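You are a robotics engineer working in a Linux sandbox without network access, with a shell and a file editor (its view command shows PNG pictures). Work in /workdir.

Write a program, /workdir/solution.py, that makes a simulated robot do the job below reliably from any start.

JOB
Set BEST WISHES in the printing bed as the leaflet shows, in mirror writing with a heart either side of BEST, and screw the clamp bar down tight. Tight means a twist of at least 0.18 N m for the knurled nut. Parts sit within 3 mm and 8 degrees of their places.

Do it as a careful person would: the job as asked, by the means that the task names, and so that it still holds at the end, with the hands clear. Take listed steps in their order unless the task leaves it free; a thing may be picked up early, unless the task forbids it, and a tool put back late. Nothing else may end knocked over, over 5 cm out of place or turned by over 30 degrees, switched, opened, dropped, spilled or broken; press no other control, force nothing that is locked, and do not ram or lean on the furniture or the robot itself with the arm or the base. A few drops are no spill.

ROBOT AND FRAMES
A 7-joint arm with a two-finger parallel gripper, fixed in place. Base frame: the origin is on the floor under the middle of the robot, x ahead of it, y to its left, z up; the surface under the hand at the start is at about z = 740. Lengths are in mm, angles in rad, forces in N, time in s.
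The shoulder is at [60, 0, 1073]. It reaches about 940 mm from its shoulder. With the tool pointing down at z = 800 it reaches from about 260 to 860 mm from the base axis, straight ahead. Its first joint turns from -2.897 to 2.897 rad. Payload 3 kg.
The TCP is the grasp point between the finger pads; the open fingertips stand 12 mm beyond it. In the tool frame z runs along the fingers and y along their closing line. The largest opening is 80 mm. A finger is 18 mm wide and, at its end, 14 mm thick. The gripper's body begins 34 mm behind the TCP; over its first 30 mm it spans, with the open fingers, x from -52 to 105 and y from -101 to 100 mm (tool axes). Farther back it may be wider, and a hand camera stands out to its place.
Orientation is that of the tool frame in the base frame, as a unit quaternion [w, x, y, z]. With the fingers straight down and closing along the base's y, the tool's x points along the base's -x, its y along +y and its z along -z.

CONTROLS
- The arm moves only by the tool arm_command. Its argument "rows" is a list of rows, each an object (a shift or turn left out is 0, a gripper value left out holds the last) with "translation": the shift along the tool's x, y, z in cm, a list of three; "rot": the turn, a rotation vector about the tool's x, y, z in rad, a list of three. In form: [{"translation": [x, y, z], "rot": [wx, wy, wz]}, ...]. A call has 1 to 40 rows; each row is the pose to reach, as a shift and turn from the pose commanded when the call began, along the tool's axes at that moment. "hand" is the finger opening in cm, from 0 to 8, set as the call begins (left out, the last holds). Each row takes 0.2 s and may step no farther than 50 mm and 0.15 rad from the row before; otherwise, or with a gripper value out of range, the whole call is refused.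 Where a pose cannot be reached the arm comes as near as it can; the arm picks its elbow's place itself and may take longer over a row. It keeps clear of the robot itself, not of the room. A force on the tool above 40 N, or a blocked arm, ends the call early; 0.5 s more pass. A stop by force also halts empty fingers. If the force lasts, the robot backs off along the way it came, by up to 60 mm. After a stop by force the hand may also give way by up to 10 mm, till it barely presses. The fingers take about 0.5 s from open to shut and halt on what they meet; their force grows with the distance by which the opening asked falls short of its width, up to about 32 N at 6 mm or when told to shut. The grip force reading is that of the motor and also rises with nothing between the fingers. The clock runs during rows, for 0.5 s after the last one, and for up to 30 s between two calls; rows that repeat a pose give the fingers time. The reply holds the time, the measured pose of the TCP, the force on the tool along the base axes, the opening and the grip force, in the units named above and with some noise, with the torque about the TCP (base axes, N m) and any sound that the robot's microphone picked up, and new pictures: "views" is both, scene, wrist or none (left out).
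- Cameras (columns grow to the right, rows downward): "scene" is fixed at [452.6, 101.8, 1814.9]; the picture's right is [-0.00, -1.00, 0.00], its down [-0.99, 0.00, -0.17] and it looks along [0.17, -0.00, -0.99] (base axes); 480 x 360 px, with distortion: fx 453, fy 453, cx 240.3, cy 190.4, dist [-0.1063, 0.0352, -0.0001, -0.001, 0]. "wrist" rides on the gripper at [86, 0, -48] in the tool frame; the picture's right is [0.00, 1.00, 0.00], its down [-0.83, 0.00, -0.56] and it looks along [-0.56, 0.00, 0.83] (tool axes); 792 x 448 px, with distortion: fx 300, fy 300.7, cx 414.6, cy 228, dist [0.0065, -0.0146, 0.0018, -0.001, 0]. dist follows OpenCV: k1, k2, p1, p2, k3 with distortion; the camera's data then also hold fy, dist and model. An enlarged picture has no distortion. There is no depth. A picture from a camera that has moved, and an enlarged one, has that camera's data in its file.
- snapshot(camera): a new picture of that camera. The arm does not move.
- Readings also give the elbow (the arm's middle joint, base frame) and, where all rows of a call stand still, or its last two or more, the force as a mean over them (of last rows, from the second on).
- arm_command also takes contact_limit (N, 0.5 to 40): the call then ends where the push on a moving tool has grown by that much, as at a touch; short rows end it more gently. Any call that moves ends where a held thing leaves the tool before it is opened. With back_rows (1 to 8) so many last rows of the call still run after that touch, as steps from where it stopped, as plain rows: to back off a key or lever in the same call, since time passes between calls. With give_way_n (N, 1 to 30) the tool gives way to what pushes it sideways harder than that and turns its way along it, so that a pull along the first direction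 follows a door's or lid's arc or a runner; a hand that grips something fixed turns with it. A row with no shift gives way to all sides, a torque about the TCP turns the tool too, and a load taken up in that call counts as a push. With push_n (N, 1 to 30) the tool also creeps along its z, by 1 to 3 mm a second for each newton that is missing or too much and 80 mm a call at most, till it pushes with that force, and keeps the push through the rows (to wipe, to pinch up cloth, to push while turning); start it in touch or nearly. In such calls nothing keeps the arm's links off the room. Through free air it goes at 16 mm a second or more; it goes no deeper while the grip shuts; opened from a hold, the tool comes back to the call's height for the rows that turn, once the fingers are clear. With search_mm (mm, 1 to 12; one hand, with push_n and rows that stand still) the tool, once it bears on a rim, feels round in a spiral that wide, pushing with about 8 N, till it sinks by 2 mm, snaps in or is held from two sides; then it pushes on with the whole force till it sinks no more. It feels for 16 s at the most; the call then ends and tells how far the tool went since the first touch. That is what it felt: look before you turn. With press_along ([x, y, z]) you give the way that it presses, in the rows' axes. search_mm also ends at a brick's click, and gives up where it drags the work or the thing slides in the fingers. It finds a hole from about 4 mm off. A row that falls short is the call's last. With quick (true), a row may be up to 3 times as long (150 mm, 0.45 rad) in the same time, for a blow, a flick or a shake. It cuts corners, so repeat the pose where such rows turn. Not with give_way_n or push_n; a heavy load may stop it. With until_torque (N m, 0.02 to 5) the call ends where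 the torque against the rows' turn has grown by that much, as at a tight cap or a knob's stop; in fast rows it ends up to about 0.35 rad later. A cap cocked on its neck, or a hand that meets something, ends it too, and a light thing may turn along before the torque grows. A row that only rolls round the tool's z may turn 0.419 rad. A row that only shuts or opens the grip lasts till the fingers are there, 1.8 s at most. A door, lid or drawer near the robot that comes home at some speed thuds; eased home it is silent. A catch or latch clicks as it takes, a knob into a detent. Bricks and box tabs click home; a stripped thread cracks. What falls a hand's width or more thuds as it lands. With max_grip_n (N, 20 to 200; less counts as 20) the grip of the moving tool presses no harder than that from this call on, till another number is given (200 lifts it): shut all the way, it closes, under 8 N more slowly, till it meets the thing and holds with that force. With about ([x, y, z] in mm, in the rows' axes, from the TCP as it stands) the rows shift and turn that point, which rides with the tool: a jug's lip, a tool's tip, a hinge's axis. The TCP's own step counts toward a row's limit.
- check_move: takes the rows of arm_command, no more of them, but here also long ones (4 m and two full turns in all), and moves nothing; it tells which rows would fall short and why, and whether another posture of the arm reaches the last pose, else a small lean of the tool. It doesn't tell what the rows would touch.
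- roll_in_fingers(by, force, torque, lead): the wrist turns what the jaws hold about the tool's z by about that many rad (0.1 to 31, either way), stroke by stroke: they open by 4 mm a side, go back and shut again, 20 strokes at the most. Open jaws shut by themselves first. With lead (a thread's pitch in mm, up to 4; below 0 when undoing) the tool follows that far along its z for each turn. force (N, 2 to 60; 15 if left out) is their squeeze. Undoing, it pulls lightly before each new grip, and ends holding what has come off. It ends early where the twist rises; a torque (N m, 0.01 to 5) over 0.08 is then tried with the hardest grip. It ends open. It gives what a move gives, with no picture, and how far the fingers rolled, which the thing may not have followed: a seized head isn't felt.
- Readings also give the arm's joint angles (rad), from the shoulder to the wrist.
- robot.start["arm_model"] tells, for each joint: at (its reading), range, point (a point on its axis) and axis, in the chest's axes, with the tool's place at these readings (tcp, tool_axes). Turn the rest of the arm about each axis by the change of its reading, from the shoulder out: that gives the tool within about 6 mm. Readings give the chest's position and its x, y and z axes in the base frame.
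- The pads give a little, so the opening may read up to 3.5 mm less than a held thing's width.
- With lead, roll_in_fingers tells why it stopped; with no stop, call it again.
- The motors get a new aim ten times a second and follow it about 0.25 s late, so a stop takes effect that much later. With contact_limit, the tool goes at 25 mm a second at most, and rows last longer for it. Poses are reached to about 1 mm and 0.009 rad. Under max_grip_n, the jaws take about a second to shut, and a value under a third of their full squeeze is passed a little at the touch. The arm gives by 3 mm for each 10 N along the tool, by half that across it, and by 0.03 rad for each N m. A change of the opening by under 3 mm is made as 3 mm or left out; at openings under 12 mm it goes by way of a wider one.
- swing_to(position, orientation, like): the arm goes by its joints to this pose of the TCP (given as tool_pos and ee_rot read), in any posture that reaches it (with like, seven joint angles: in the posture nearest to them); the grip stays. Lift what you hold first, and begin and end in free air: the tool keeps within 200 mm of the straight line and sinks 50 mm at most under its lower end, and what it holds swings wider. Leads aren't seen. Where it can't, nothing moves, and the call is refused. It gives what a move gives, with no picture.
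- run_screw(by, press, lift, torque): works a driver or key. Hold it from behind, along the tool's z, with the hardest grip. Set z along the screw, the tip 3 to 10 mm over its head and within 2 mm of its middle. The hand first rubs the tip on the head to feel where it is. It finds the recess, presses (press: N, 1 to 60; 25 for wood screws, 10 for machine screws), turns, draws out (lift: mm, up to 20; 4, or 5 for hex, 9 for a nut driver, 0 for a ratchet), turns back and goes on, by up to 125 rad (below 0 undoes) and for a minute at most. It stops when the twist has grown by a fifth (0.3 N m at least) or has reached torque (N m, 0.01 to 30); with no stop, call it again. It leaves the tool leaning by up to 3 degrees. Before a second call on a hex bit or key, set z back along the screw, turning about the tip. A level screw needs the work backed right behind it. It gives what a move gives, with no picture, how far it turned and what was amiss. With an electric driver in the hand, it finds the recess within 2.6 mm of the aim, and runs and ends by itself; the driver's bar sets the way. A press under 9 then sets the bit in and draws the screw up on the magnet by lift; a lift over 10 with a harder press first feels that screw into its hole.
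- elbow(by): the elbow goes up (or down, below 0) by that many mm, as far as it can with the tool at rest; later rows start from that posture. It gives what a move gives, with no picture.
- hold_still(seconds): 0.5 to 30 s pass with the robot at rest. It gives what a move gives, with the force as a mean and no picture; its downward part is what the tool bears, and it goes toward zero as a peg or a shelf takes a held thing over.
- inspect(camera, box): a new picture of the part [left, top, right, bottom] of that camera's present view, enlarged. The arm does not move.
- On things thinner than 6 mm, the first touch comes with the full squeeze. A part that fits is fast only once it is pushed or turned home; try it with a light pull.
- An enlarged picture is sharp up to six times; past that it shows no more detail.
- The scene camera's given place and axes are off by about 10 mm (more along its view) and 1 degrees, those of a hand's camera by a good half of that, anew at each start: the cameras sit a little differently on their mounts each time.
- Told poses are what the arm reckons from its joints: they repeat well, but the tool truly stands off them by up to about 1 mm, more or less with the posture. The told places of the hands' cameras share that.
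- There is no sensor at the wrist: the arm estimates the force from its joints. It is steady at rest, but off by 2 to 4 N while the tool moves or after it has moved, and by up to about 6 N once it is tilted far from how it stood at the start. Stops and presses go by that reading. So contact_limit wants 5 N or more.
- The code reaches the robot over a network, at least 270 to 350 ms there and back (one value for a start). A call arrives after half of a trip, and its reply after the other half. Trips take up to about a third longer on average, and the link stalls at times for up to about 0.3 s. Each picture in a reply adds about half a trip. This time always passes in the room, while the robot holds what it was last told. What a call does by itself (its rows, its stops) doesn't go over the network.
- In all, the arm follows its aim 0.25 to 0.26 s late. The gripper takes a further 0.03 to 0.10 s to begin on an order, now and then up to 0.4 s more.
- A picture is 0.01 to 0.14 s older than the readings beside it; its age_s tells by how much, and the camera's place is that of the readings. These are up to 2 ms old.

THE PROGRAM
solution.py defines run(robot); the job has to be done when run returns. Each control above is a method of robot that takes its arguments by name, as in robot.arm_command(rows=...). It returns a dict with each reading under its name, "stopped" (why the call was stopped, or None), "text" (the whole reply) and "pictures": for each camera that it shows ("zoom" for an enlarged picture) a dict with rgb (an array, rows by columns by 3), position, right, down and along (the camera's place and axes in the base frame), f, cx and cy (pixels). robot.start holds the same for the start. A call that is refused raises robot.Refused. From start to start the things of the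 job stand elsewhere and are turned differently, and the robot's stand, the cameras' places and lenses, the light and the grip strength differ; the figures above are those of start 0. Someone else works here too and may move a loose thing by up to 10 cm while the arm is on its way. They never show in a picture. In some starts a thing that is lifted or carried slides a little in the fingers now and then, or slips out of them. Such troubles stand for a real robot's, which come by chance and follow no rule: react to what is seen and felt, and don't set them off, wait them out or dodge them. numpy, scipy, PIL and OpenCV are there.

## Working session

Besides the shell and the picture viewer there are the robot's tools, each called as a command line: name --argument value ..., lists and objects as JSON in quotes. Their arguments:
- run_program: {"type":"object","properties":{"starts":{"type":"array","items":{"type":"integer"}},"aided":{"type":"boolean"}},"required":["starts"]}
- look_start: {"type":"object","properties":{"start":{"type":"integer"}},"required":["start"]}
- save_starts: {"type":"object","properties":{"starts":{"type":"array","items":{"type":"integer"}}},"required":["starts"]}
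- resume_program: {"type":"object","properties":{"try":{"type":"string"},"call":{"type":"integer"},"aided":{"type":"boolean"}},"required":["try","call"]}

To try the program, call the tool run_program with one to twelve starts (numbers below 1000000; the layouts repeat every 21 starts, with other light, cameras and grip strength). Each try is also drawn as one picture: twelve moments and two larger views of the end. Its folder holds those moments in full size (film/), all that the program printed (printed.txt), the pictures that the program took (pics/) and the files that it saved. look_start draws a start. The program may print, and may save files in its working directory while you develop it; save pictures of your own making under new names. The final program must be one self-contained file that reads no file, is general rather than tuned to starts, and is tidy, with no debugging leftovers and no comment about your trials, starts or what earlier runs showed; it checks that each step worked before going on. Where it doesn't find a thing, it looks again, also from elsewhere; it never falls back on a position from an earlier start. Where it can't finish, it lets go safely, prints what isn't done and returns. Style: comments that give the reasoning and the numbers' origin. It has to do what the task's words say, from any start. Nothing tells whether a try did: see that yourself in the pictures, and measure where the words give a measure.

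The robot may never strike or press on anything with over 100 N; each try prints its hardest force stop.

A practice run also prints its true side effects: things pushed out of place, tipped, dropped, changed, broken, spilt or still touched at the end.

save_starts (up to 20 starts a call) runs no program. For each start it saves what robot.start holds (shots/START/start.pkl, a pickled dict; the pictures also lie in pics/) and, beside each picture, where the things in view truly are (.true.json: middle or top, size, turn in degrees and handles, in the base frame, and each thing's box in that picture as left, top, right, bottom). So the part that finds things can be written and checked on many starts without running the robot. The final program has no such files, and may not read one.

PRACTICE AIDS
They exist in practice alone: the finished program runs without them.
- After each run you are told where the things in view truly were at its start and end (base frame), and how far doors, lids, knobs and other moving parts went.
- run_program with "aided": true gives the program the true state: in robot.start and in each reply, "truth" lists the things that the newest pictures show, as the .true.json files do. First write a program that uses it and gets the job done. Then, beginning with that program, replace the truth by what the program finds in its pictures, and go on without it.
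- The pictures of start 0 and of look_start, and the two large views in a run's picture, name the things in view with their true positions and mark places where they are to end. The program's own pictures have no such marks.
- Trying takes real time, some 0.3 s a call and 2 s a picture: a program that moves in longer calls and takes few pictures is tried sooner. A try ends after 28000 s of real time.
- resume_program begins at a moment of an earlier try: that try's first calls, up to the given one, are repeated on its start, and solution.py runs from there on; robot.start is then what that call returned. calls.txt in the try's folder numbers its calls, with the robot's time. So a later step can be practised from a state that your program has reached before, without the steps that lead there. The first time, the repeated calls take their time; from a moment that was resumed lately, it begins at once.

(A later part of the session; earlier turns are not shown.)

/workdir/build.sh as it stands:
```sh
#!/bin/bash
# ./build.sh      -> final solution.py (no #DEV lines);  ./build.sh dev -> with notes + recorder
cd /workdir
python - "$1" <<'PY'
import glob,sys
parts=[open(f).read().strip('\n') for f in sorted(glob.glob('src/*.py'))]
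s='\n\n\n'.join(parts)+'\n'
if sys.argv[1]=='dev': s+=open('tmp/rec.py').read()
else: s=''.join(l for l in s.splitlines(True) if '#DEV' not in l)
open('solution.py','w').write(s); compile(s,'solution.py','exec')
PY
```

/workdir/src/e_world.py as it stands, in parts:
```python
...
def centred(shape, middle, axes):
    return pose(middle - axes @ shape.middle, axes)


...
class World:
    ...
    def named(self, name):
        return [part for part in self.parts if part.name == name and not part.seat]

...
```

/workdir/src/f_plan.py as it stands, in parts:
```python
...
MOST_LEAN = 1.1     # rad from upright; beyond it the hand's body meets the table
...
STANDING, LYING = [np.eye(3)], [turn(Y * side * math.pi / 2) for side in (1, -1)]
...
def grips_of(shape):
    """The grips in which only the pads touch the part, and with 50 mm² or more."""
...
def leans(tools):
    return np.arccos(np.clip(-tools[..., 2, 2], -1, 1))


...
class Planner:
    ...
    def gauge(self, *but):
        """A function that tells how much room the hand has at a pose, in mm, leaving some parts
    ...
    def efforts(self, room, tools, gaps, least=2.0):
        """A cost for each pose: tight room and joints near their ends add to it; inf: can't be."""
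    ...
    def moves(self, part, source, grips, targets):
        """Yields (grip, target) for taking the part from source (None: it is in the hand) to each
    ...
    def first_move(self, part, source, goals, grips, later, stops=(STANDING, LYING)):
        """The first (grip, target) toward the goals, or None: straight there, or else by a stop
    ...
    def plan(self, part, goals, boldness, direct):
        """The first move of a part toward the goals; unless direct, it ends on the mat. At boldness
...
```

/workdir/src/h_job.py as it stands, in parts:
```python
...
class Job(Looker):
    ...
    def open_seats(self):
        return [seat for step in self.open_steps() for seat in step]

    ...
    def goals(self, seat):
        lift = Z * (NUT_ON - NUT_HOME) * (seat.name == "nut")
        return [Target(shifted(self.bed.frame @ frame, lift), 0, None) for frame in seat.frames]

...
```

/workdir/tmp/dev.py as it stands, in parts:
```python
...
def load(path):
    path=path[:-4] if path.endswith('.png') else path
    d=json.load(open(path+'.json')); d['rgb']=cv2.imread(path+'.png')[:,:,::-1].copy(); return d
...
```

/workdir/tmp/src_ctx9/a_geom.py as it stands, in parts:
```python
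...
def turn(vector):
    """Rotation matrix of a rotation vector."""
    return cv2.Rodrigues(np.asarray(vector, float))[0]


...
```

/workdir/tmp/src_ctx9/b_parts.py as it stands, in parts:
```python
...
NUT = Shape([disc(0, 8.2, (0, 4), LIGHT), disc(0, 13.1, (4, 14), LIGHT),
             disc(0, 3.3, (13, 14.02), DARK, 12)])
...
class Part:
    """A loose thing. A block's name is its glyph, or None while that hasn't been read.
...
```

run_program --starts '[2647,2655,2669,2682]' --aided true

```text
start 2647: the program ran to its end; ended at 2195 s after 994 calls; force stops 0; side effects: none; picture: runs/041_start2647/film.png
truly, at the start (base frame, mm): printing bed middle [701.0, 47.0, 763.0], turned -89.0 degrees; heart block middle [690.0, -132.0, 764.0], turned -121.0 degrees; letter b block middle [644.0, 309.0, 764.0], turned -90.0 degrees; letter e block middle [725.0, 282.0, 764.0], turned 70.0 degrees; letter s block middle [511.0, -166.0, 764.0], turned 72.0 degrees; letter t block middle [765.0, -252.0, 764.0], turned -171.0 degrees; heart block middle [666.0, 236.0, 764.0], turned -171.0 degrees; letter w block middle [568.0, -232.0, 764.0], turned 136.0 degrees; letter i block middle [625.0, 416.0, 764.0], turned 159.0 degrees; letter s block middle [744.0, -107.0, 764.0], turned 23.0 degrees; letter h block middle [664.0, -202.0, 764.0], turned 24.0 degrees; letter e block middle [785.0, 187.0, 764.0], turned -164.0 degrees; letter s block middle [585.0, 125.0, 764.0], turned -47.0 degrees; clamp bar middle [498.0, 209.0, 756.0], turned 85.0 degrees; knurled nut middle [677.0, 405.0, 755.0], turned -148.0 degrees; knurled nut middle [808.0, -190.0, 755.0], turned -63.0 degrees
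truly, at the end (base frame, mm): printing bed middle [701.0, 47.0, 763.0], turned -90.0 degrees; heart block middle [733.0, 96.0, 772.0], turned -90.0 degrees; letter b block middle [733.0, 18.0, 772.0], turned -90.0 degrees; letter e block middle [734.0, 38.0, 772.0], turned -90.0 degrees; letter s block middle [734.0, 58.0, 772.0], turned -90.0 degrees; letter t block middle [733.0, 76.0, 772.0], turned -90.0 degrees; heart block middle [733.0, -1.0, 772.0], turned -90.0 degrees; letter w block middle [669.0, -1.0, 772.0], turned -89.0 degrees; letter i block middle [669.0, 18.0, 772.0], turned 91.0 degrees; letter s block middle [668.0, 38.0, 772.0], turned -89.0 degrees; letter h block middle [668.0, 57.0, 772.0], turned 91.0 degrees; letter e block middle [668.0, 77.0, 772.0], turned -90.0 degrees; letter s block middle [668.0, 96.0, 772.0], turned -90.0 degrees; clamp bar middle [701.0, 47.0, 775.0], turned 91.0 degrees; knurled nut middle [701.0, -42.0, 777.0], turned -148.0 degrees; knurled nut middle [799.0, 60.0, 761.0], turned 110.0 degrees
Setback: test drop of T
Setback: the W has left the fingers
Setback: test drop of nut
Setback: test drop of nut
Setback: the nut on the bed can't be gripped
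Setback: no nut can be gripped
Setback: no nut can be gripped
Setback: no nut can be gripped
Setback: no nut can be gripped
Setback: no nut can be gripped
Setback: no nut can be gripped
Setback: no nut can be gripped
Setback: no nut can be gripped
Not done: nut
cpu 290 calls 994

start 2655: the program ran to its end; ended at 2688 s after 1219 calls; force stops 0; side effects: none; picture: runs/041_start2655/film.png
truly, at the start (base frame, mm): printing bed middle [704.0, 198.0, 763.0], turned -89.0 degrees; heart block middle [707.0, 47.0, 764.0], turned -159.0 degrees; letter b block middle [670.0, 462.0, 764.0], turned 131.0 degrees; letter e block middle [746.0, 354.0, 764.0], turned 39.0 degrees; letter s block middle [598.0, -117.0, 764.0], turned 40.0 degrees; letter t block middle [800.0, -154.0, 764.0], turned 14.0 degrees; heart block middle [786.0, 164.0, 764.0], turned 22.0 degrees; letter w block middle [504.0, 304.0, 764.0], turned 167.0 degrees; letter i block middle [614.0, 595.0, 764.0], turned -39.0 degrees; letter s block middle [793.0, 73.0, 764.0], turned -154.0 degrees; letter h block middle [692.0, -216.0, 764.0], turned 21.0 degrees; letter e block middle [624.0, 407.0, 764.0], turned -1.0 degrees; letter s block middle [521.0, 401.0, 764.0], turned -28.0 degrees; clamp bar middle [528.0, 199.0, 756.0], turned -15.0 degrees; knurled nut middle [779.0, 491.0, 755.0], turned -20.0 degrees; knurled nut middle [683.0, -172.0, 755.0], turned 73.0 degrees
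truly, at the end (base frame, mm): printing bed middle [701.0, 197.0, 763.0], turned -89.0 degrees; heart block middle [733.0, 246.0, 772.0], turned -90.0 degrees; letter b block middle [734.0, 168.0, 772.0], turned -90.0 degrees; letter e block middle [669.0, 226.0, 772.0], turned -89.0 degrees; letter s block middle [734.0, 207.0, 772.0], turned -89.0 degrees; letter t block middle [734.0, 227.0, 772.0], turned -90.0 degrees; heart block middle [733.0, 149.0, 772.0], turned -89.0 degrees; letter w block middle [670.0, 149.0, 772.0], turned -89.0 degrees; letter i block middle [669.0, 168.0, 772.0], turned -89.0 degrees; letter s block middle [668.0, 246.0, 772.0], turned -89.0 degrees; letter h block middle [668.0, 207.0, 772.0], turned 91.0 degrees; letter e block middle [734.0, 188.0, 772.0], turned -89.0 degrees; letter s block middle [668.0, 188.0, 772.0], turned -89.0 degrees; clamp bar middle [701.0, 198.0, 774.0], turned -89.0 degrees; knurled nut middle [700.0, 286.0, 778.0], turned -115.0 degrees; knurled nut middle [702.0, 108.0, 777.0], turned -156.0 degrees
Setback: test drop of T
Setback: test drop of heart
Setback: the H has left the fingers
Setback: test drop of S
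Setback: test drop of nut
Setback: the nut has left the fingers
Setback: test drop of nut
Setback: test drop of nut
Setback: test drop of nut
The type is set and the clamp bar is screwed down.
cpu 185 calls 1219

start 2669: the program ran to its end; ended at 2730 s after 1274 calls; force stops 0; side effects: none; picture: runs/041_start2669/film.png
truly, at the start (base frame, mm): printing bed middle [715.0, 100.0, 763.0], turned -90.0 degrees; heart block middle [622.0, -38.0, 764.0], turned -26.0 degrees; letter b block middle [760.0, 388.0, 764.0], turned 75.0 degrees; letter e block middle [749.0, 235.0, 764.0], turned 109.0 degrees; letter s block middle [603.0, 51.0, 764.0], turned -106.0 degrees; letter t block middle [622.0, -284.0, 764.0], turned -117.0 degrees; heart block middle [610.0, 262.0, 764.0], turned -41.0 degrees; letter w block middle [570.0, -192.0, 764.0], turned -68.0 degrees; letter i block middle [669.0, 397.0, 764.0], turned 144.0 degrees; letter s block middle [796.0, -52.0, 764.0], turned 139.0 degrees; letter h block middle [681.0, -292.0, 764.0], turned 140.0 degrees; letter e block middle [733.0, 308.0, 764.0], turned -6.0 degrees; letter s block middle [590.0, 331.0, 764.0], turned 22.0 degrees; clamp bar middle [486.0, 53.0, 756.0], turned 50.0 degrees; knurled nut middle [770.0, 450.0, 755.0], turned -108.0 degrees; knurled nut middle [616.0, -217.0, 755.0], turned 23.0 degrees
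truly, at the end (base frame, mm): printing bed middle [716.0, 100.0, 763.0], turned -90.0 degrees; heart block middle [747.0, 51.0, 772.0], turned -90.0 degrees; letter b block middle [748.0, 71.0, 772.0], turned -91.0 degrees; letter e block middle [684.0, 129.0, 772.0], turned -90.0 degrees; letter s block middle [749.0, 109.0, 772.0], turned -90.0 degrees; letter t block middle [748.0, 129.0, 772.0], turned -90.0 degrees; heart block middle [748.0, 148.0, 772.0], turned -90.0 degrees; letter w block middle [683.0, 52.0, 772.0], turned -90.0 degrees; letter i block middle [683.0, 71.0, 772.0], turned 90.0 degrees; letter s block middle [683.0, 149.0, 772.0], turned -91.0 degrees; letter h block middle [683.0, 110.0, 772.0], turned 89.0 degrees; letter e block middle [748.0, 90.0, 772.0], turned -89.0 degrees; letter s block middle [683.0, 90.0, 772.0], turned -90.0 degrees; clamp bar middle [716.0, 99.0, 774.0], turned 90.0 degrees; knurled nut middle [716.0, 189.0, 779.0], turned -90.0 degrees; knurled nut middle [715.0, 11.0, 777.0], turned 167.0 degrees
Setback: test drop of T
Setback: test drop of heart
Setback: test drop of W
Setback: the block on the bed can't be gripped
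Setback: the W has left the fingers
Setback: test drop of nut
Setback: the nut has left the fingers
Setback: test drop of nut
Setback: test drop of nut
The type is set and the clamp bar is screwed down.
cpu 748 calls 1274

start 2682: the program ran to its end; ended at 2610 s after 1161 calls; force stops 0; side effects: none; picture: runs/041_start2682/film.png
truly, at the start (base frame, mm): printing bed middle [768.0, 101.0, 763.0], turned -88.0 degrees; heart block middle [679.0, -42.0, 764.0], turned -75.0 degrees; letter b block middle [673.0, 380.0, 764.0], turned -165.0 degrees; letter e block middle [729.0, 331.0, 764.0], turned 123.0 degrees; letter s block middle [534.0, -143.0, 759.0], turned -63.0 degrees; letter t block middle [863.0, -199.0, 764.0], turned -83.0 degrees; heart block middle [657.0, 272.0, 764.0], turned -39.0 degrees; letter w block middle [610.0, -230.0, 764.0], turned 11.0 degrees; letter i block middle [736.0, 379.0, 764.0], turned 34.0 degrees; letter s block middle [858.0, -81.0, 764.0], turned 172.0 degrees; letter h block middle [789.0, -260.0, 764.0], turned 180.0 degrees; letter e block middle [848.0, 143.0, 764.0], turned 15.0 degrees; letter s block middle [654.0, 99.0, 764.0], turned -167.0 degrees; clamp bar middle [532.0, 71.0, 754.0], turned 84.0 degrees; knurled nut middle [741.0, 488.0, 755.0], turned -20.0 degrees; knurled nut middle [710.0, -254.0, 755.0], turned -13.0 degrees
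truly, at the end (base frame, mm): printing bed middle [767.0, 101.0, 763.0], turned -88.0 degrees; heart block middle [801.0, 53.0, 772.0], turned -88.0 degrees; letter b block middle [800.0, 73.0, 772.0], turned -88.0 degrees; letter e block middle [800.0, 92.0, 772.0], turned -88.0 degrees; letter s block middle [733.0, 149.0, 772.0], turned -88.0 degrees; letter t block middle [798.0, 131.0, 772.0], turned -89.0 degrees; heart block middle [798.0, 150.0, 772.0], turned -88.0 degrees; letter w block middle [736.0, 51.0, 772.0], turned -88.0 degrees; letter i block middle [736.0, 70.0, 772.0], turned 92.0 degrees; letter s block middle [734.0, 90.0, 772.0], turned -88.0 degrees; letter h block middle [734.0, 109.0, 772.0], turned -88.0 degrees; letter e block middle [734.0, 129.0, 772.0], turned -88.0 degrees; letter s block middle [799.0, 112.0, 772.0], turned -88.0 degrees; clamp bar middle [767.0, 101.0, 775.0], turned 92.0 degrees; knurled nut middle [770.0, 12.0, 777.0], turned -176.0 degrees; knurled nut middle [656.0, 115.0, 761.0], turned -85.0 degrees
Setback: test drop of W
Setback: test drop of I
Setback: test drop of E
Setback: test drop of nut
Setback: test drop of nut
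Setback: the nut on the bed can't be gripped
Setback: test drop of nut
Setback: no nut can be gripped
Setback: no nut can be gripped
Setback: no nut can be gripped
Setback: no nut can be gripped
Setback: no nut can be gripped
Setback: no nut can be gripped
Setback: no nut can be gripped
Not done: nut
cpu 349 calls 1161
```

```bash
cd /workdir && ./build.sh; tail -60 runs/041_start2682/log.txt | cut -c1-200; echo ======; tail -50 runs/041_start2647/log.txt | cut -c1-200
```

```text
   clasp 24.9 [ 0.1 -0.4  0.4]
DROP nut 14 [ -6.3 -48.7  -0. ]
## call 901 Setback: test drop of nut
   bed 0.71 [-0.  -0.3 -0.1] 0.0 deg 
   stud 0.10 [764.6 190.7 785.5]
  examine [654.7 116.6 763. ] 1 []
   lying [654.7 116.6 759. ] ['0.62', '0.61', '0.41', '0.26']
    -> nut [656.1 115.7 761. ] [-1.  0.  0.]
found bed(767,102) R(695,-90) O(766,-150) N(822,350) nut(656,116) strangers []
## call 938 Setback: no nut can be gripped
   bed 0.73 [ 0.2 -0.4 -0. ] -0.0 deg 
   stud 0.10 [764.5 190.5 784.3]
   elbow -0.83 -> -0.83 0 None
  examine [657.7 117.3 763. ] 1 []
   lying [653.7 113.3 763. ] ['0.62', '0.62', '0.42', '0.26']
    -> nut [656.1 115.7 761. ] [-1.  0.  0.]
found bed(766,101) R(695,-91) O(766,-148) N(823,353) nut(656,116) strangers []
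## call 975 Setback: no nut can be gripped
   bed 0.71 [-0.   0.3  0. ] -0.0 deg 
   stud 0.10 [764.2 190.8 786. ]
   elbow -0.69 -> -0.69 0 None
  examine [659.9 111.5 763. ] 1 []
   lying [655.9 115.5 763. ] ['0.61', '0.60', '0.46', '0.25']
    -> nut [656.2 115.7 761.2] [-1.  0.  0.]
found bed(767,101) R(694,-91) N(821,353) O(765,-149) nut(656,116) strangers []
## call 1012 Setback: no nut can be gripped
   bed 0.71 [ 0.1 -0.3 -0. ] -0.0 deg 
   stud 0.11 [764.1 190.8 785.8]
   elbow -0.71 -> -0.71 1 None
  examine [655.1 115.2 763. ] 1 []
   lying [655.1 115.2 763. ] ['0.60', '0.60', '0.38', '0.26']
    -> nut [656.1 115.6 761.2] [-1. -0.  0.]
found bed(766,101) R(695,-90) O(766,-150) N(822,352) nut(656,116) strangers []
## call 1049 Setback: no nut can be gripped
   bed 0.71 [-0.1  0.1  0. ] 0.0 deg 
   stud 0.10 [764.6 190.8 784.4]
   elbow -0.84 -> -0.84 0 None
  examine [657.8 116.7 763. ] 1 []
   lying [653.8 116.7 763. ] ['0.60', '0.60', '0.42', '0.26']
    -> nut [656.2 115.7 761. ] [-1.  0.  0.]
found bed(767,102) R(695,-91) O(766,-149) N(823,353) nut(656,116) strangers []
## call 1087 Setback: no nut can be gripped
   bed 0.70 [ 0.1 -0.  -0. ] -0.0 deg 
   stud 0.10 [764.5 190.5 784.2]
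   elbow -0.70 -> -0.70 0 None
  examine [659.2 112.  763. ] 1 []
   lying [655.2 116.  763. ] ['0.61', '0.60', '0.40', '0.27']
    -> nut [656.2 115.7 761.2] [-1. -0.  0.]
found bed(766,101) R(694,-91) N(821,353) O(765,-149) nut(656,116) strangers []
## call 1124 Setback: no nut can be gripped
   bed 0.71 [-0.   0.2  0. ] 0.0 deg 
   stud 0.12 [764.5 190.3 785.1]
   elbow -0.74 -> -0.74 1 None
  examine [654.8 116.6 763. ] 1 []
   lying [654.8 116.6 763. ] ['0.61', '0.61', '0.39', '0.26']
    -> nut [656.3 115.6 761.1] [-1. -0.  0.]
found bed(767,101) R(695,-90) O(766,-150) N(822,352) nut(656,116) strangers []
## call 1161 Setback: no nut can be gripped
## call 1161 Not done: nut
## call 1161 cpu 349 calls 1161
======
   elbow -0.80 -> -0.80 2 None
  examine [801.5  61.6 763. ] 1 []
   lying [801.5  57.6 759. ] ['0.64', '0.63', '0.50', '0.26']
    -> nut [798.4  60.8 761.4] [-1. -0.  0.]
found bed(701,48) O(706,-192) R(637,-130) N(783,306) nut(798,61) strangers []
## call 800 Setback: no nut can be gripped
   bed 0.71 [ 0.3  0.1 -0. ] 0.0 deg 
   stud 0.11 [700.9 137.3 786.2]
   elbow -0.69 -> -0.69 2 None
  examine [797.7  64.2 763. ] 1 []
   lying [797.7  60.2 759. ] ['0.62', '0.61', '0.51', '0.26']
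    -> nut [798.4  60.7 761.2] [-1.  0.  0.]
found bed(701,48) R(635,-131) N(783,306) O(704,-191) nut(798,61) strangers []
## call 838 Setback: no nut can be gripped
   bed 0.70 [-0.2 -0.1  0. ] 0.0 deg 
   stud 0.10 [701.2 137.  784.5]
   elbow -0.78 -> -0.74 7 None
   elbow -0.62 -> -0.62 5 None
  examine [801.3  60.3 763. ] 1 []
   lying [801.3  56.3 763. ] ['0.61', '0.60', '0.49', '0.26']
    -> nut [798.4  60.7 761.3] [-1. -0. -0.]
found bed(701,48) O(705,-193) R(636,-131) N(783,307) nut(798,61) strangers []
## call 878 Setback: no nut can be gripped
   bed 0.70 [ 0. -0. -0.] -0.0 deg 
   stud 0.10 [700.9 137.3 786. ]
   elbow -0.79 -> -0.79 2 None
  examine [801.6  59.9 763. ] 1 []
   lying [801.6  55.9 763. ] ['0.63', '0.63', '0.49', '0.29']
    -> nut [798.4  60.7 761.2] [-1. -0.  0.]
found bed(701,48) O(706,-192) R(637,-130) N(783,306) nut(798,61) strangers []
## call 916 Setback: no nut can be gripped
   bed 0.69 [0.  0.1 0. ] -0.0 deg 
   stud 0.09 [700.9 137.4 786.2]
   elbow -0.62 -> -0.62 2 None
  examine [797.7  59.9 763. ] 1 []
   lying [797.7  59.9 759. ] ['0.64', '0.63', '0.49', '0.26']
    -> nut [798.3  60.9 761.5] [-1. -0.  0.]
found bed(701,48) R(636,-131) N(783,306) O(704,-192) nut(798,61) strangers []
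## call 955 Setback: no nut can be gripped
   bed 0.69 [ 0.1 -0.   0. ] -0.0 deg 
   stud 0.09 [700.9 137.3 786.2]
   elbow -0.69 -> -0.69 5 None
   elbow -0.62 -> -0.62 5 None
  examine [799.   61.9 763. ] 1 []
   lying [799.   57.9 759. ] ['0.62', '0.62', '0.49', '0.26']
    -> nut [798.4  60.7 761.4] [-1. -0.  0.]
found bed(701,48) O(705,-193) R(635,-131) N(784,306) nut(798,61) strangers []
## call 994 Setback: no nut can be gripped
## call 994 Not done: nut
## call 994 cpu 290 calls 994
```

```bash
cd /workdir/tmp && cat snap.py; cat m3.py; cat dev.py | head -40; ls snap
```

```text
# snap.py FOLDER CALL... : pickles the world at these calls (replay) to tmp/snap/FOLDER_CALL.pkl
from rep import *
def snaps(folder,ups):
    d=f'/workdir/runs/{folder}'; src=open(d+'/solution.py').read()
    start,calls=pickle.load(open(d+'/replies.pkl','rb')); F=files(folder); os.makedirs('snap',exist_ok=True)
    def fill(r,n):
        r=dict(r); r['pictures']={k:dict(p,rgb=cv2.imread(F[n] if n else f'{d}/pics/000_{k}.png')[:,:,::-1].copy()) for k,p in r['pictures'].items()}
        return r
    class R:
        class Refused(Exception): pass
        n=0
        def __getattr__(s,name):
            def call(**kw):
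                if s.n in ups:
                    w=job.world; seats=[x for st in job.steps for x in st]
                    P=lambda ps:[(p.name,p.frame,seats.index(p.seat) if p.seat else None) for p in ps]
                    pickle.dump(dict(start=r.start,mat=w.mat,parts=P(w.parts),amiss=P(job.amiss),cloth=w.cloth,strangers=w.strangers,mount=job.mount.shift),open(f'snap/{folder}_{s.n}.pkl','wb'))
                if s.n>=max(ups): raise Stop
                nm,k,x=calls[s.n]; s.n+=1; assert nm==name
                return fill(x,s.n)
            return call
    r=R(); r.start=fill(start,0)
    ns={}; exec(src,ns); job=ns['Job'](r)
    try: job.work()
    except Stop: pass
def load(name,G):
    s=pickle.load(open(f'/workdir/tmp/snap/{name}.pkl','rb'))
    class R: start=s['start']; Refused=KeyError
    job=G['Job'](R); w=job.world; seats=[x for st in job.steps for x in st]
    def P(l):
        out=[]
        for n,f,i in l:
            p=G['Part'](n,f); p.seat=None if i is None else seats[i]; out.append(p)
        return out
    w.mat,w.parts,w.cloth,w.strangers=s['mat'],P(s['parts']),s['cloth'],s['strangers']; job.amiss=P(s['amiss']); job.bed=w.parts[0]; job.mount.shift=s['mount']
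    job.planner=G['Planner'](job.arm.chain,w,job.told@job.mount.shift)
    return job
if __name__=='__main__': snaps(sys.argv[1],list(map(int,sys.argv[2:])))
from rep import *
def hooked(folder,upto,patch):
    d=f'/workdir/runs/{folder}'; src=open(d+'/solution.py').read()
    start,calls=pickle.load(open(d+'/replies.pkl','rb')); F=files(folder)
    def fill(r,n):
        r=dict(r); r['pictures']={k:dict(p,rgb=cv2.imread(F[n] if n else f'{d}/pics/000_{k}.png')[:,:,::-1].copy()) for k,p in r['pictures'].items()}
        return r
    class R:
        class Refused(Exception): pass
        n=0
        def __getattr__(s,name):
            def call(**kw):
                if s.n>=min(upto,len(calls)): raise Stop
                nm,k,x=calls[s.n]; s.n+=1; assert nm==name
                return fill(x,s.n)
            return call
    r=R(); r.start=fill(start,0)
    ns={}; exec(src,ns); job=ns['Job'](r); patch(ns,job,r)
    try: job.work()
    except Stop: pass
    return ns,job
if __name__=='__main__':
    REC=[]
    def patch(ns,job,r):
        j=ns['judge']
        def judge(views,shape,frame,trust=0):
            out=j(views,shape,frame,trust)
            if trust==0.1 and abs(frame[0,3]-840)<30 and abs(frame[1,3]+123)<30: REC.append((views[0],shape,frame,out[0])); print(r.n,out[0]); raise Stop
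            return out
        ns['judge']=judge
    ns,job=hooked('037_start2540',500,patch)
    import dev
    v,s,f,sc=REC[0]
    dev.mont([dev.bgr(v),dev.draw(v,[(s,f)])],2,.9)
import json,pickle,glob,time,sys,os
for _f in sorted(glob.glob('/workdir/src/*.py')): exec(compile(open(_f).read(),_f,'exec'))
np.set_printoptions(precision=2,suppress=True,linewidth=160)
def load(path):
    path=path[:-4] if path.endswith('.png') else path
    d=json.load(open(path+'.json')); d['rgb']=cv2.imread(path+'.png')[:,:,::-1].copy(); return d
def bgr(v): return (v.image-12).clip(0,255).astype(np.uint8)[:,:,::-1].copy()
def draw(v,items,im=None,col=(0,0,255)):
    im=bgr(v) if im is None else im
    for sh,T in items:
        for p in visible_edges(v,sh,T,max(.5,2.5/v.scale(T[:3,3])))[1]: cv2.circle(im,(int(p[0]*16),int(p[1]*16)),10,col,-1,cv2.LINE_AA,4)
    return im
def label(im,t,p=(4,16),col=(0,255,255)):
    cv2.putText(im,t,(int(p[0]),int(p[1])),0,.5,(0,0,0),3); cv2.putText(im,t,(int(p[0]),int(p[1])),0,.5,col,1); return im
def mont(ims,cols,sc=1,name='tmp/a.png'):
    ims=[cv2.resize(i,None,fx=sc,fy=sc,interpolation=cv2.INTER_AREA) for i in ims]
    h=max(i.shape[0] for i in ims); w=max(i.shape[1] for i in ims)
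    ims=[cv2.copyMakeBorder(i,0,h-i.shape[0],0,w-i.shape[1],0) for i in ims]
    while len(ims)%cols: ims.append(ims[0]*0)
    cv2.imwrite('/workdir/'+name,np.vstack([np.hstack(ims[i:i+cols]) for i in range(0,len(ims),cols)]))
def truth(n):
    T={}
    for c in('scene','wrist'):
        for t in json.load(open(f'/workdir/shots/{n}/pics/000_{c}.true.json'))['things']: T[(t['name'],tuple(t['centre']))]=t
    return list(T.values())
SETS=[0,3,4,5,7,8,10,12,14,15,16,17,20]
def dataset(n,mount):
    d=f'/workdir/runs/{"011" if n==4 else "012"}_start{n}'
    log=json.load(open(d+'/log.json')); fs=[f for f in sorted(glob.glob(d+'/pics/*.png')) if '/000_' not in f]
    out={}
    for l,f in zip(log['log'],fs): out.setdefault(l['tag'],[]).append(View.of(load(f),mount))
    out['last']=[View.of(load(fs[-1]),mount)]
    out['mat']=upright(log['mat'][0],log['mat'][1]-math.pi/2)
    return out
def note(*a): print(*a)
038_start2605_387.pkl
038_start2606_957.pkl
039_start2627_582.pkl
```

```bash
cd /workdir/tmp && (python3 snap.py 041_start2682 937 > s1.txt 2>&1 & python3 snap.py 041_start2647 799 > s2.txt 2>&1; wait); tail -3 s1.txt s2.txt; ls snap; grep -n -B3 -A12 shove ../runs/041_start2647/log.txt | cut -c1-160 | head -60;  grep -n -B3 -A12 shove ../runs/041_start2682/log.txt | cut -c1-160 | head -40; grep -n -B3 -A12 shove ../runs/041_start2669/log.txt | cut -c1-160 | head -40
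```

```text
038_start2605_387.pkl
038_start2606_957.pkl
039_start2627_582.pkl
041_start2647_799.pkl
041_start2682_937.pkl
194-   lying [710.5  85.2 776.1] ['0.57', '0.55', '0.47', '0.29x']
195-    -> nut [716.4  80.3 787.4] [-0.9  0.1 -0.5]
196-found bed(701,47) nut(678,404) R(637,-130) N(783,306) O(703,-192) nut(716,80) strangers []
197:shove nut [716.4  80.3 787.4] [ -2.8 -29.1  12.8] [-0.3 60.   0. ]
198-## call 549 Setback: the nut on the bed can't be gripped
199-   bed 0.64 [-0.   0.2 -0.1] -0.0 deg 
200-   stud 0.11 [701.6 -41.6 786.2]
201-   stud 0.11 [701.1 136.7 781.9]
202-   elbow -0.78 -> -0.78 3 None
203-  examine [797.3  63.4 763. ] 1 []
204-   lying [801.3  59.4 759. ] ['0.65', '0.63', '0.49', '0.27']
205-    -> nut [798.3  60.8 761.4] [-1. -0.  0.]
206-found bed(701,47) R(636,-131) nut(677,404) N(782,306) O(703,-192) nut(798,61) strangers []
207-move nut [676.6 404.3 755. ] w26.2/35 [ 0.   0.  14.5] lean 0>0 seat t=1173
208-   hover nut 0.73 [-0.6  1.3  0.1] 5.4 deg [0 0 0]
209-   clasp 24.7 [ 0.3 -0.1 -0. ]
246-   lying [770.5  38.6 776. ] ['0.71', '0.69', '0.48', '0.39']
247-    -> nut [770.9  41.5 783.3] [-0.8  0.   0.6]
248-found bed(767,100) R(695,-91) O(766,-149) N(822,353) nut(742,489) nut(771,42) strangers []
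249:shove nut [770.9  41.5 783.3] [-8.8 19.6 14.8] [ 24.7 -54.7   0. ]
250-## call 754 Setback: the nut on the bed can't be gripped
251-   bed 0.68 [ 0.   0.1 -0. ] -0.0 deg 
252-   stud 0.11 [769.1  10.7 772.4]
253-   stud 0.11 [763.8 189.5 785.4]
254-found bed(767,100) R(694,-91) N(821,353) nut(740,489) O(765,-149) nut(795,-31) strangers []
255-move nut [740.2 489.3 755. ] w26.2/35 [-3.6 -2.1 19.2] lean 23>23 stop t=1688
256-   hover nut 0.81 [ 0.1 -0.2  0.1] 5.1 deg [0 0 0]
257-   clasp 24.4 [ 0.2 -0.2  0.1]
258-   load 0.61 [-0.2  0.3 -0.5] -0.1 | 0.62 [-0.6  0.3 -0.3] -0.2 | 24.4 
259-move nut [571.5 345.8 755. ] w26.2/35 [ 0.   0.  14.5] lean 0>0 seat t=1716
260-   hover nut 0.79 [1.4 0.7 0.1] 3.7 deg [0 0 0]
261-   clasp 24.6 [ 0.3  0.3 -0.2]
129-   lying [697.1 193.2 760. ] ['0.46', '0.46', '0.46', '0.41']
130-    -> None [696.  176.4 769.5] [ 0.9  0.3 -0.2]
131-found bed(715,100) bar(486,52) S(591,331) nut(617,-217) R(634,-89) H(681,-292) O(706,-150) E(750,235) I(669,398) N(777,350) nut(771,450) S(796,-52) None(696
132:shove None [696.  176.4 769.5] [ 22.7 -22.6  14.9] [-28.4  28.2   0. ]
133-## call 420 Setback: the block on the bed can't be gripped
134-   bed 0.71 [-0.3 -0.1 -0. ] 0.0 deg 
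135-   stud 0.17 [715.4  11.2 771.2]
136-   stud 0.16 [714.6 189.4 770.9]
137-   elbow -0.74 -> -0.74 3 None
138-bar 0.68 [486.   52.3 756.3] [-0.1  0.1  1. ]
139-  examine [659.6 202.5 763. ] 2 []
140-   lying [659.6 198.5 763. ] ['0.61', '0.61', '0.61', '0.61']
141-    -> W [671.  200.3 764.5] [1. 0. 0.]
142-found bed(715,100) bar(486,52) S(590,332) R(636,-88) O(705,-149) S(796,-50) H(682,-292) nut(616,-216) I(669,398) nut(770,452) N(776,349) E(749,235) W(671,20
143-move W [671.  200.3 764.5] w18/27 [12.9  0.  26.9] lean 22>51 stop t=976
144-   hover W 0.62 [0.1 0.3 0. ] 0.6 deg [3.  7.2 6.5]tail: option used in invalid context -- 3
```

```bash
cd /workdir/tmp && cat > n1.py <<'EOF'
from dev import *
import snap,time,collections
G=grips_of(NUT)
c=collections.defaultdict(list)
for g in G:
    if abs(g.hold[0,1]-1)<1e-6:
        d=round(float((Z*9-g.hold[:3,3])@g.hold[:3,2]),1)
        c[d].append(round(math.degrees(math.atan2(g.hold[1,2],-g.hold[2,2]))))
for k,v in c.items(): print(k,sorted(v))
for nm in ('041_start2682_937','041_start2647_799'):
    job=snap.load(nm,globals()); w,pl=job.world,job.planner
    print([(p.name,p.middle) for p in w.parts if not p.seat])
    nut=w.named('nut')[0]; print(nut.frame)
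    seat=job.open_seats()[0]
    for b in range(4):
        t=time.time(); m=pl.plan(nut,job.goals(seat),b,True); print(b,m is not None,time.time()-t)
    st=np.array([nut.frame@g.hold for g in G]); ok=leans(st)<MOST_LEAN
    e=pl.efforts(pl.gauge(nut),st[ok],[g.opening for g,o in zip(G,ok) if o])
    for g,s,x in zip([g for g,o in zip(G,ok) if o],st[ok],e):
        if np.isfinite(x): print('   pick lean %.0f skew %.0f end lean %.0f depth %.1f cost %.1f'%(np.degrees(leans(s)),np.degrees(math.asin(s[2,1])),np.degrees(leans(g.hold)),(Z*9-g.hold[:3,3])@g.hold[:3,2],x)) if leans(g.hold)<1.3 and abs(s[2,1])<.14 else None
EOF
python3 n1.py
```

```text
5.5 [-172, -165, -158, -150, -143, -135, -128, -120, -112, -105, -98, -90, -83, -75, -68, -60, -53, -45, -38, -30, -22, -15, -8, 0, 7, 15, 23, 30, 38, 45, 53, 60, 68, 75, 82, 90, 98, 105, 112, 120, 128, 135, 142, 150, 158, 165, 172, 180]
8.5 [-172, -165, -158, -150, -143, -135, -128, -120, -112, -105, -98, -90, -83, -75, -68, -60, -53, -45, -38, -30, -22, -15, -8, 0, 7, 15, 23, 30, 38, 45, 53, 60, 68, 75, 82, 90, 98, 105, 112, 120, 128, 135, 142, 150, 158, 165, 172, 180]
11.0 [-172, -165, -158, -150, -143, -135, -128, -120, -112, -105, -98, -90, -83, -75, -68, -60, -53, -45, -38, -30, -22, -15, -8, 0, 7, 15, 23, 30, 38, 45, 53, 60, 68, 75, 82, 90, 98, 105, 112, 120, 128, 135, 142, 150, 158, 165, 172, 180]
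[('bed', array([766.74, 101.65, 764.  ])), ('R', array([694.65, -90.21, 763.  ])), ('O', array([ 765.79, -149.82,  762.99])), ('N', array([821.78, 350.04, 762.99]))]Traceback (most recent call last):
  File "/workdir/tmp/n1.py", line 13, in <module>
    nut=w.named('nut')[0]; print(nut.frame)
        ~~~~~~~~~~~~~~^^^
IndexError: list index out of range
```

```bash
cd /workdir/tmp && python3 - <<'EOF'
import pickle
for f in ('041_start2682','041_start2647'):
    start,calls=pickle.load(open(f'/workdir/runs/{f}/replies.pkl','rb'))
    for nm,k,x in calls[::-1]:
        t=[t for t in x.get('truth',[]) if 'nut' in t['name']] if isinstance(x.get('truth'),list) else [t for t in (x.get('truth') or {}).get('things',[]) if 'nut' in t['name']]
        if t: print(t); break
EOF
```

```text
[{'name': 'knurled nut', 'centre': [770.0, 12.0, 777.0], 'size': [26.0, 26.0, 14.0], 'yaw': -176.0, 'tilt': 0, 'foot_top_z': [770.0, 784.0]}, {'name': 'knurled nut', 'centre': [656.0, 115.0, 761.0], 'size': [26.0, 26.0, 14.0], 'yaw': -85.0, 'tilt': 90, 'foot_top_z': [748.0, 774.0]}]
[{'name': 'knurled nut', 'centre': [701.0, -42.0, 777.0], 'size': [26.0, 26.0, 14.0], 'yaw': -148.0, 'tilt': 0, 'foot_top_z': [770.0, 784.0]}, {'name': 'knurled nut', 'centre': [799.0, 60.0, 761.0], 'size': [26.0, 26.0, 14.0], 'yaw': 110.0, 'tilt': 90, 'foot_top_z': [744.0, 778.0]}]
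```

```bash
cd /workdir/tmp && cat > n1.py <<'EOF'
from dev import *
import snap,time,collections
G=grips_of(NUT)
for nm,place in (('041_start2682_937',(656,115.7,761)),('041_start2647_799',(798.4,60.7,761.2))):
    job=snap.load(nm,globals()); w,pl=job.world,job.planner
    base=list(w.parts)
    for az in range(0,360,45):
        nut=Part('nut',centred(NUT,np.array(place),turn(Z*math.radians(az))@turn(Y*math.pi/2))); w.parts=base+[nut]
        seat=job.open_seats()[0]; out=[]
        for b in range(4):
            t=time.time(); m=pl.plan(nut,job.goals(seat),b,True)
            if m: break
        print(nm,az,b,m and 'lean %.0f>%.0f depth %.1f'%(*np.degrees(leans(np.array([nut.frame,m[1].frame])@m[0].hold)),(Z*9-m[0].hold[:3,3])@m[0].hold[:3,2]), m and m[1].rest[2,:3],'%.1fs'%(time.time()-t))
        if not m:
            st=np.array([nut.frame@g.hold for g in G]); ok=leans(st)<MOST_LEAN
            e=pl.efforts(pl.gauge(nut),st[ok],[g.opening for g,o in zip(G,ok) if o])
            print('   picks',np.isfinite(e).sum(),'of',len(e), 'least end lean',min([np.degrees(leans(g.hold)) for g,x in zip([g for g,o in zip(G,ok) if o],e) if np.isfinite(x)],default=None))
EOF
python3 n1.py
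```

```text
041_start2682_937 0 3 None None 17.6s
   picks 57 of 726 least end lean 67.50000000000004
041_start2682_937 45 3 None None 17.7s
   picks 56 of 726 least end lean 67.50000000000004
041_start2682_937 90 3 None None 18.8s
   picks 48 of 726 least end lean 59.99999999999999
041_start2682_937 135 3 None None 18.0s
   picks 60 of 726 least end lean 37.50000000000002
041_start2682_937 180 3 None None 16.7s
   picks 57 of 726 least end lean 52.50000000000006
041_start2682_937 225 3 None None 16.4s
   picks 57 of 726 least end lean 45.000000000000014
041_start2682_937 270 3 None None 16.4s
   picks 48 of 726 least end lean 59.99999999999999
041_start2682_937 315 3 None None 15.9s
   picks 59 of 726 least end lean 67.50000000000004
041_start2647_799 0 3 None None 14.0s
   picks 24 of 726 least end lean 82.50000000000001
041_start2647_799 45 3 None None 14.2s
   picks 1 of 726 least end lean 82.50000000000001
041_start2647_799 90 3 None None 14.4s
   picks 0 of 726 least end lean None
041_start2647_799 135 3 None None 14.1s
   picks 3 of 726 least end lean 67.50000000000004
041_start2647_799 180 3 None None 14.9s
   picks 24 of 726 least end lean 67.50000000000004
041_start2647_799 225 3 None None 14.1s
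   picks 0 of 726 least end lean None
041_start2647_799 270 3 None None 14.6s
   picks 0 of 726 least end lean None
041_start2647_799 315 3 None None 14.5s
   picks 1 of 726 least end lean 112.49999999999999
```

```bash
cd /workdir/tmp && cat > n2.py <<'EOF'
from dev import *
import snap,time,collections
G=grips_of(NUT)
job=snap.load('041_start2682_937',globals()); w,pl=job.world,job.planner
nut=Part('nut',centred(NUT,np.array((656,115.7,761)),turn(Z*math.radians(135))@turn(Y*math.pi/2))); w.parts.append(nut)
seat=job.open_seats()[0]; print([s.name for s in job.open_seats()])
st=np.array([nut.frame@g.hold for g in G]); ok=leans(st)<MOST_LEAN
GG=[g for g,o in zip(G,ok) if o]
e=pl.efforts(pl.gauge(nut),st[ok],[g.opening for g in GG])
stops=pl.stops(nut,STANDING); print(len(stops))
room=pl.gauge(nut)
for g,s,x in zip(GG,st[ok],e):
    if np.isfinite(x) and leans(g.hold)<1.1: print('pick lean %.0f skew %.0f end lean %.0f depth %.1f cost %.1f'%(np.degrees(leans(s)),np.degrees(math.asin(s[2,1])),np.degrees(leans(g.hold)),(Z*9-g.hold[:3,3])@g.hold[:3,2],x), max(room(t.frame@g.hold,45) for t in stops))
print(len(list(pl.moves(nut,nut.frame,G,stops))))
print(pl.first_move(nut,stops[0].rest,job.goals(seat),G,G,()) is not None)
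EOF
python3 n2.py; cat sl.py; python3 sl.py 2>&1 | tail -40
```

```text
['nut']
36
pick lean 30 skew -0 end lean 60 depth 5.5 cost 0.3 -146.69387011540402
pick lean 30 skew -0 end lean 60 depth 8.5 cost 0.1 -142.19387011540402
pick lean 30 skew -0 end lean 60 depth 11.0 cost 0.0 -138.44387011540402
pick lean 37 skew -0 end lean 53 depth 5.5 cost 0.6 -105.25051022499406
pick lean 37 skew -0 end lean 53 depth 8.5 cost 0.1 -99.77165736391555
pick lean 37 skew -0 end lean 53 depth 11.0 cost 0.1 -95.20594664634996
pick lean 45 skew -0 end lean 45 depth 5.5 cost 0.8 -66.3763323653028
pick lean 45 skew -0 end lean 45 depth 8.5 cost 0.1 -60.01237133462382
pick lean 45 skew -0 end lean 45 depth 11.0 cost 0.1 -54.70907047572484
pick lean 52 skew -0 end lean 38 depth 5.5 cost 0.9 -25.54514374773146
pick lean 52 skew -0 end lean 38 depth 8.5 cost 0.1 -18.404963685110147
pick lean 52 skew -0 end lean 38 depth 11.0 cost 0.1 -12.454813632925834
pick lean 30 skew 0 end lean 60 depth 5.5 cost 1.3 -31.948039201725805
pick lean 30 skew 0 end lean 60 depth 8.5 cost 0.8 -4.632685902179674
pick lean 30 skew 0 end lean 60 depth 11.0 cost 0.8 -0.8826859021796736
0
True
import pickle,glob,re,numpy as np
for d in sorted(glob.glob('/workdir/runs/02[3-9]*/replies.pkl')+glob.glob('/workdir/runs/0[3-9]*/replies.pkl')):
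    try: log=open(d.replace('replies.pkl','log.txt')).read()
    except: continue
    m=re.findall(r'## call (\d+) Setback: the (\w+) has left',log)
    if not m: continue
    calls=pickle.load(open(d,'rb'))[1]
    for n,name in m:
        n=int(n)-1; k=n
        while not (calls[k][1].get('hand')==0): k-=1
        c=calls[n]; g=calls[k][2]
        row=re.search(r'row (\d+)',c[2]['stopped'] or '')
        print(d.split('/')[-2],name,'call+%d'%(n-k),'row',row and row.group(1),'/',len(c[1].get('rows',[])),'dt %.1f'%(c[2]['clock']-g['clock']),'moved',np.round(np.array(c[2]['tool_pos'])-g['tool_pos']),'gap',g['finger_gap'],'F',g['gripper_force'])
023_start0 H call+2 row 12 / 13 dt 5.3 moved [-26. 350.  50.] gap 17.4 F 32.3
023_start0 bar call+1 row 6 / 6 dt 1.9 moved [-1. -0. 41.] gap 11.7 F 31.7
025_start5 bar call+2 row 4 / 8 dt 3.6 moved [29. 28. 50.] gap 11.7 F 34.5
026_start10 nut call+1 row 6 / 6 dt 2.1 moved [ 0. -0. 42.] gap 25.2 F 28.2
026_start10 nut call+2 row 8 / 14 dt 4.5 moved [-17. 212.  57.] gap 25.2 F 27.9
026_start11 heart call+2 row 16 / 24 dt 6.1 moved [-24. 212.  49.] gap 17.3 F 30.5
026_start11 bar call+2 row 7 / 12 dt 4.3 moved [131.  17.  53.] gap 11.7 F 30.9
026_start11 nut call+1 row 6 / 6 dt 2.2 moved [-0.  1. 41.] gap 24.8 F 31.1
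028_start15 nut call+1 row 6 / 6 dt 1.8 moved [-0.  0. 35.] gap 24.8 F 38.3
033_start1067 B call+2 row 13 / 13 dt 5.9 moved [-212. -104.   42.] gap 16.0 F 24.3
033_start1067 I call+3 row 10 / 23 dt 6.7 moved [ -27. -173.   52.] gap 17.4 F 24.0
033_start1067 S call+2 row 6 / 10 dt 3.9 moved [  87. -126.   51.] gap 17.4 F 24.5
033_start516 H call+1 row 7 / 7 dt 1.9 moved [-0.  0. 37.] gap 16.1 F 21.5
034_start2103 S call+1 row 6 / 6 dt 2.3 moved [-0.  0. 42.] gap 17.6 F 29.6
034_start2107 nut call+5 row 16 / 16 dt 10.2 moved [-32.  78. 187.] gap 24.6 F 42.8
034_start2114 T call+2 row 8 / 31 dt 4.6 moved [21. 96. 50.] gap 17.6 F 24.1
034_start2114 S call+2 row 7 / 12 dt 4.0 moved [38. 87. 50.] gap 17.6 F 23.8
034_start2114 nut call+2 row 9 / 12 dt 4.6 moved [  17. -230.   62.] gap 24.9 F 23.4
034_start2114 nut call+2 row 5 / 7 dt 4.0 moved [  6. -93.  60.] gap 25.3 F 23.8
034_start2114 nut call+1 row 4 / 6 dt 1.4 moved [ 0. -0. 26.] gap 25.3 F 24.1
036_start2233 B call+2 row 10 / 16 dt 4.6 moved [  52. -123.   50.] gap 17.4 F 26.4
036_start2233 W call+2 row 13 / 20 dt 5.4 moved [142.  81.  58.] gap 17.3 F 27.1
037_start2533 H call+2 row 6 / 13 dt 3.9 moved [-27. 145.  50.] gap 17.6 F 28.0
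038_start2606 S call+2 row 18 / 38 dt 6.3 moved [-35.  43.  53.] gap 17.3 F 41.1
039_start2625 nut call+2 row 7 / 13 dt 4.2 moved [-96. -54.  50.] gap 24.7 F 36.1
039_start2625 nut call+1 row 7 / 7 dt 1.9 moved [-0.  1. 37.] gap 24.7 F 35.9
039_start2625 nut call+4 row 1 / 7 dt 8.3 moved [-145.   97.   -9.] gap 22.1 F 36.0
039_start2636 I call+2 row 7 / 17 dt 4.1 moved [  -4. -113.   50.] gap 17.3 F 29.6
039_start2636 bar call+1 row None / 6 dt 2.1 moved [ 4. -1. 32.] gap 10.8 F 30.1
040_start2647 heart call+2 row 4 / 9 dt 3.6 moved [18. 94. 50.] gap 17.5 F 20.8
040_start2655 nut call+1 row 4 / 7 dt 1.5 moved [-0. -0. 23.] gap 24.8 F 28.3
040_start2655 nut call+2 row 17 / 26 dt 6.4 moved [84. -0. 60.] gap 25.2 F 27.6
040_start2655 nut call+2 row 14 / 24 dt 5.9 moved [-37. -57.  49.] gap 24.5 F 27.9
040_start2655 nut call+2 row 10 / 29 dt 4.8 moved [-11. -17. 137.] gap 24.8 F 27.8
041_start2647 W call+2 row 18 / 32 dt 6.5 moved [ 91. 198.  50.] gap 17.5 F 21.7
041_start2655 H call+3 row 5 / 15 dt 5.4 moved [ -4. 134.  50.] gap 17.3 F 28.1
041_start2655 nut call+2 row 6 / 11 dt 3.9 moved [-64.  28.  26.] gap 24.8 F 28.0
041_start2669 W call+2 row 40 / 40 dt 10.7 moved [ 100. -184.   50.] gap 17.3 F 34.4
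041_start2669 nut call+2 row 8 / 8 dt 4.5 moved [ 167. -104.   49.] gap 25.0 F 34.1
```

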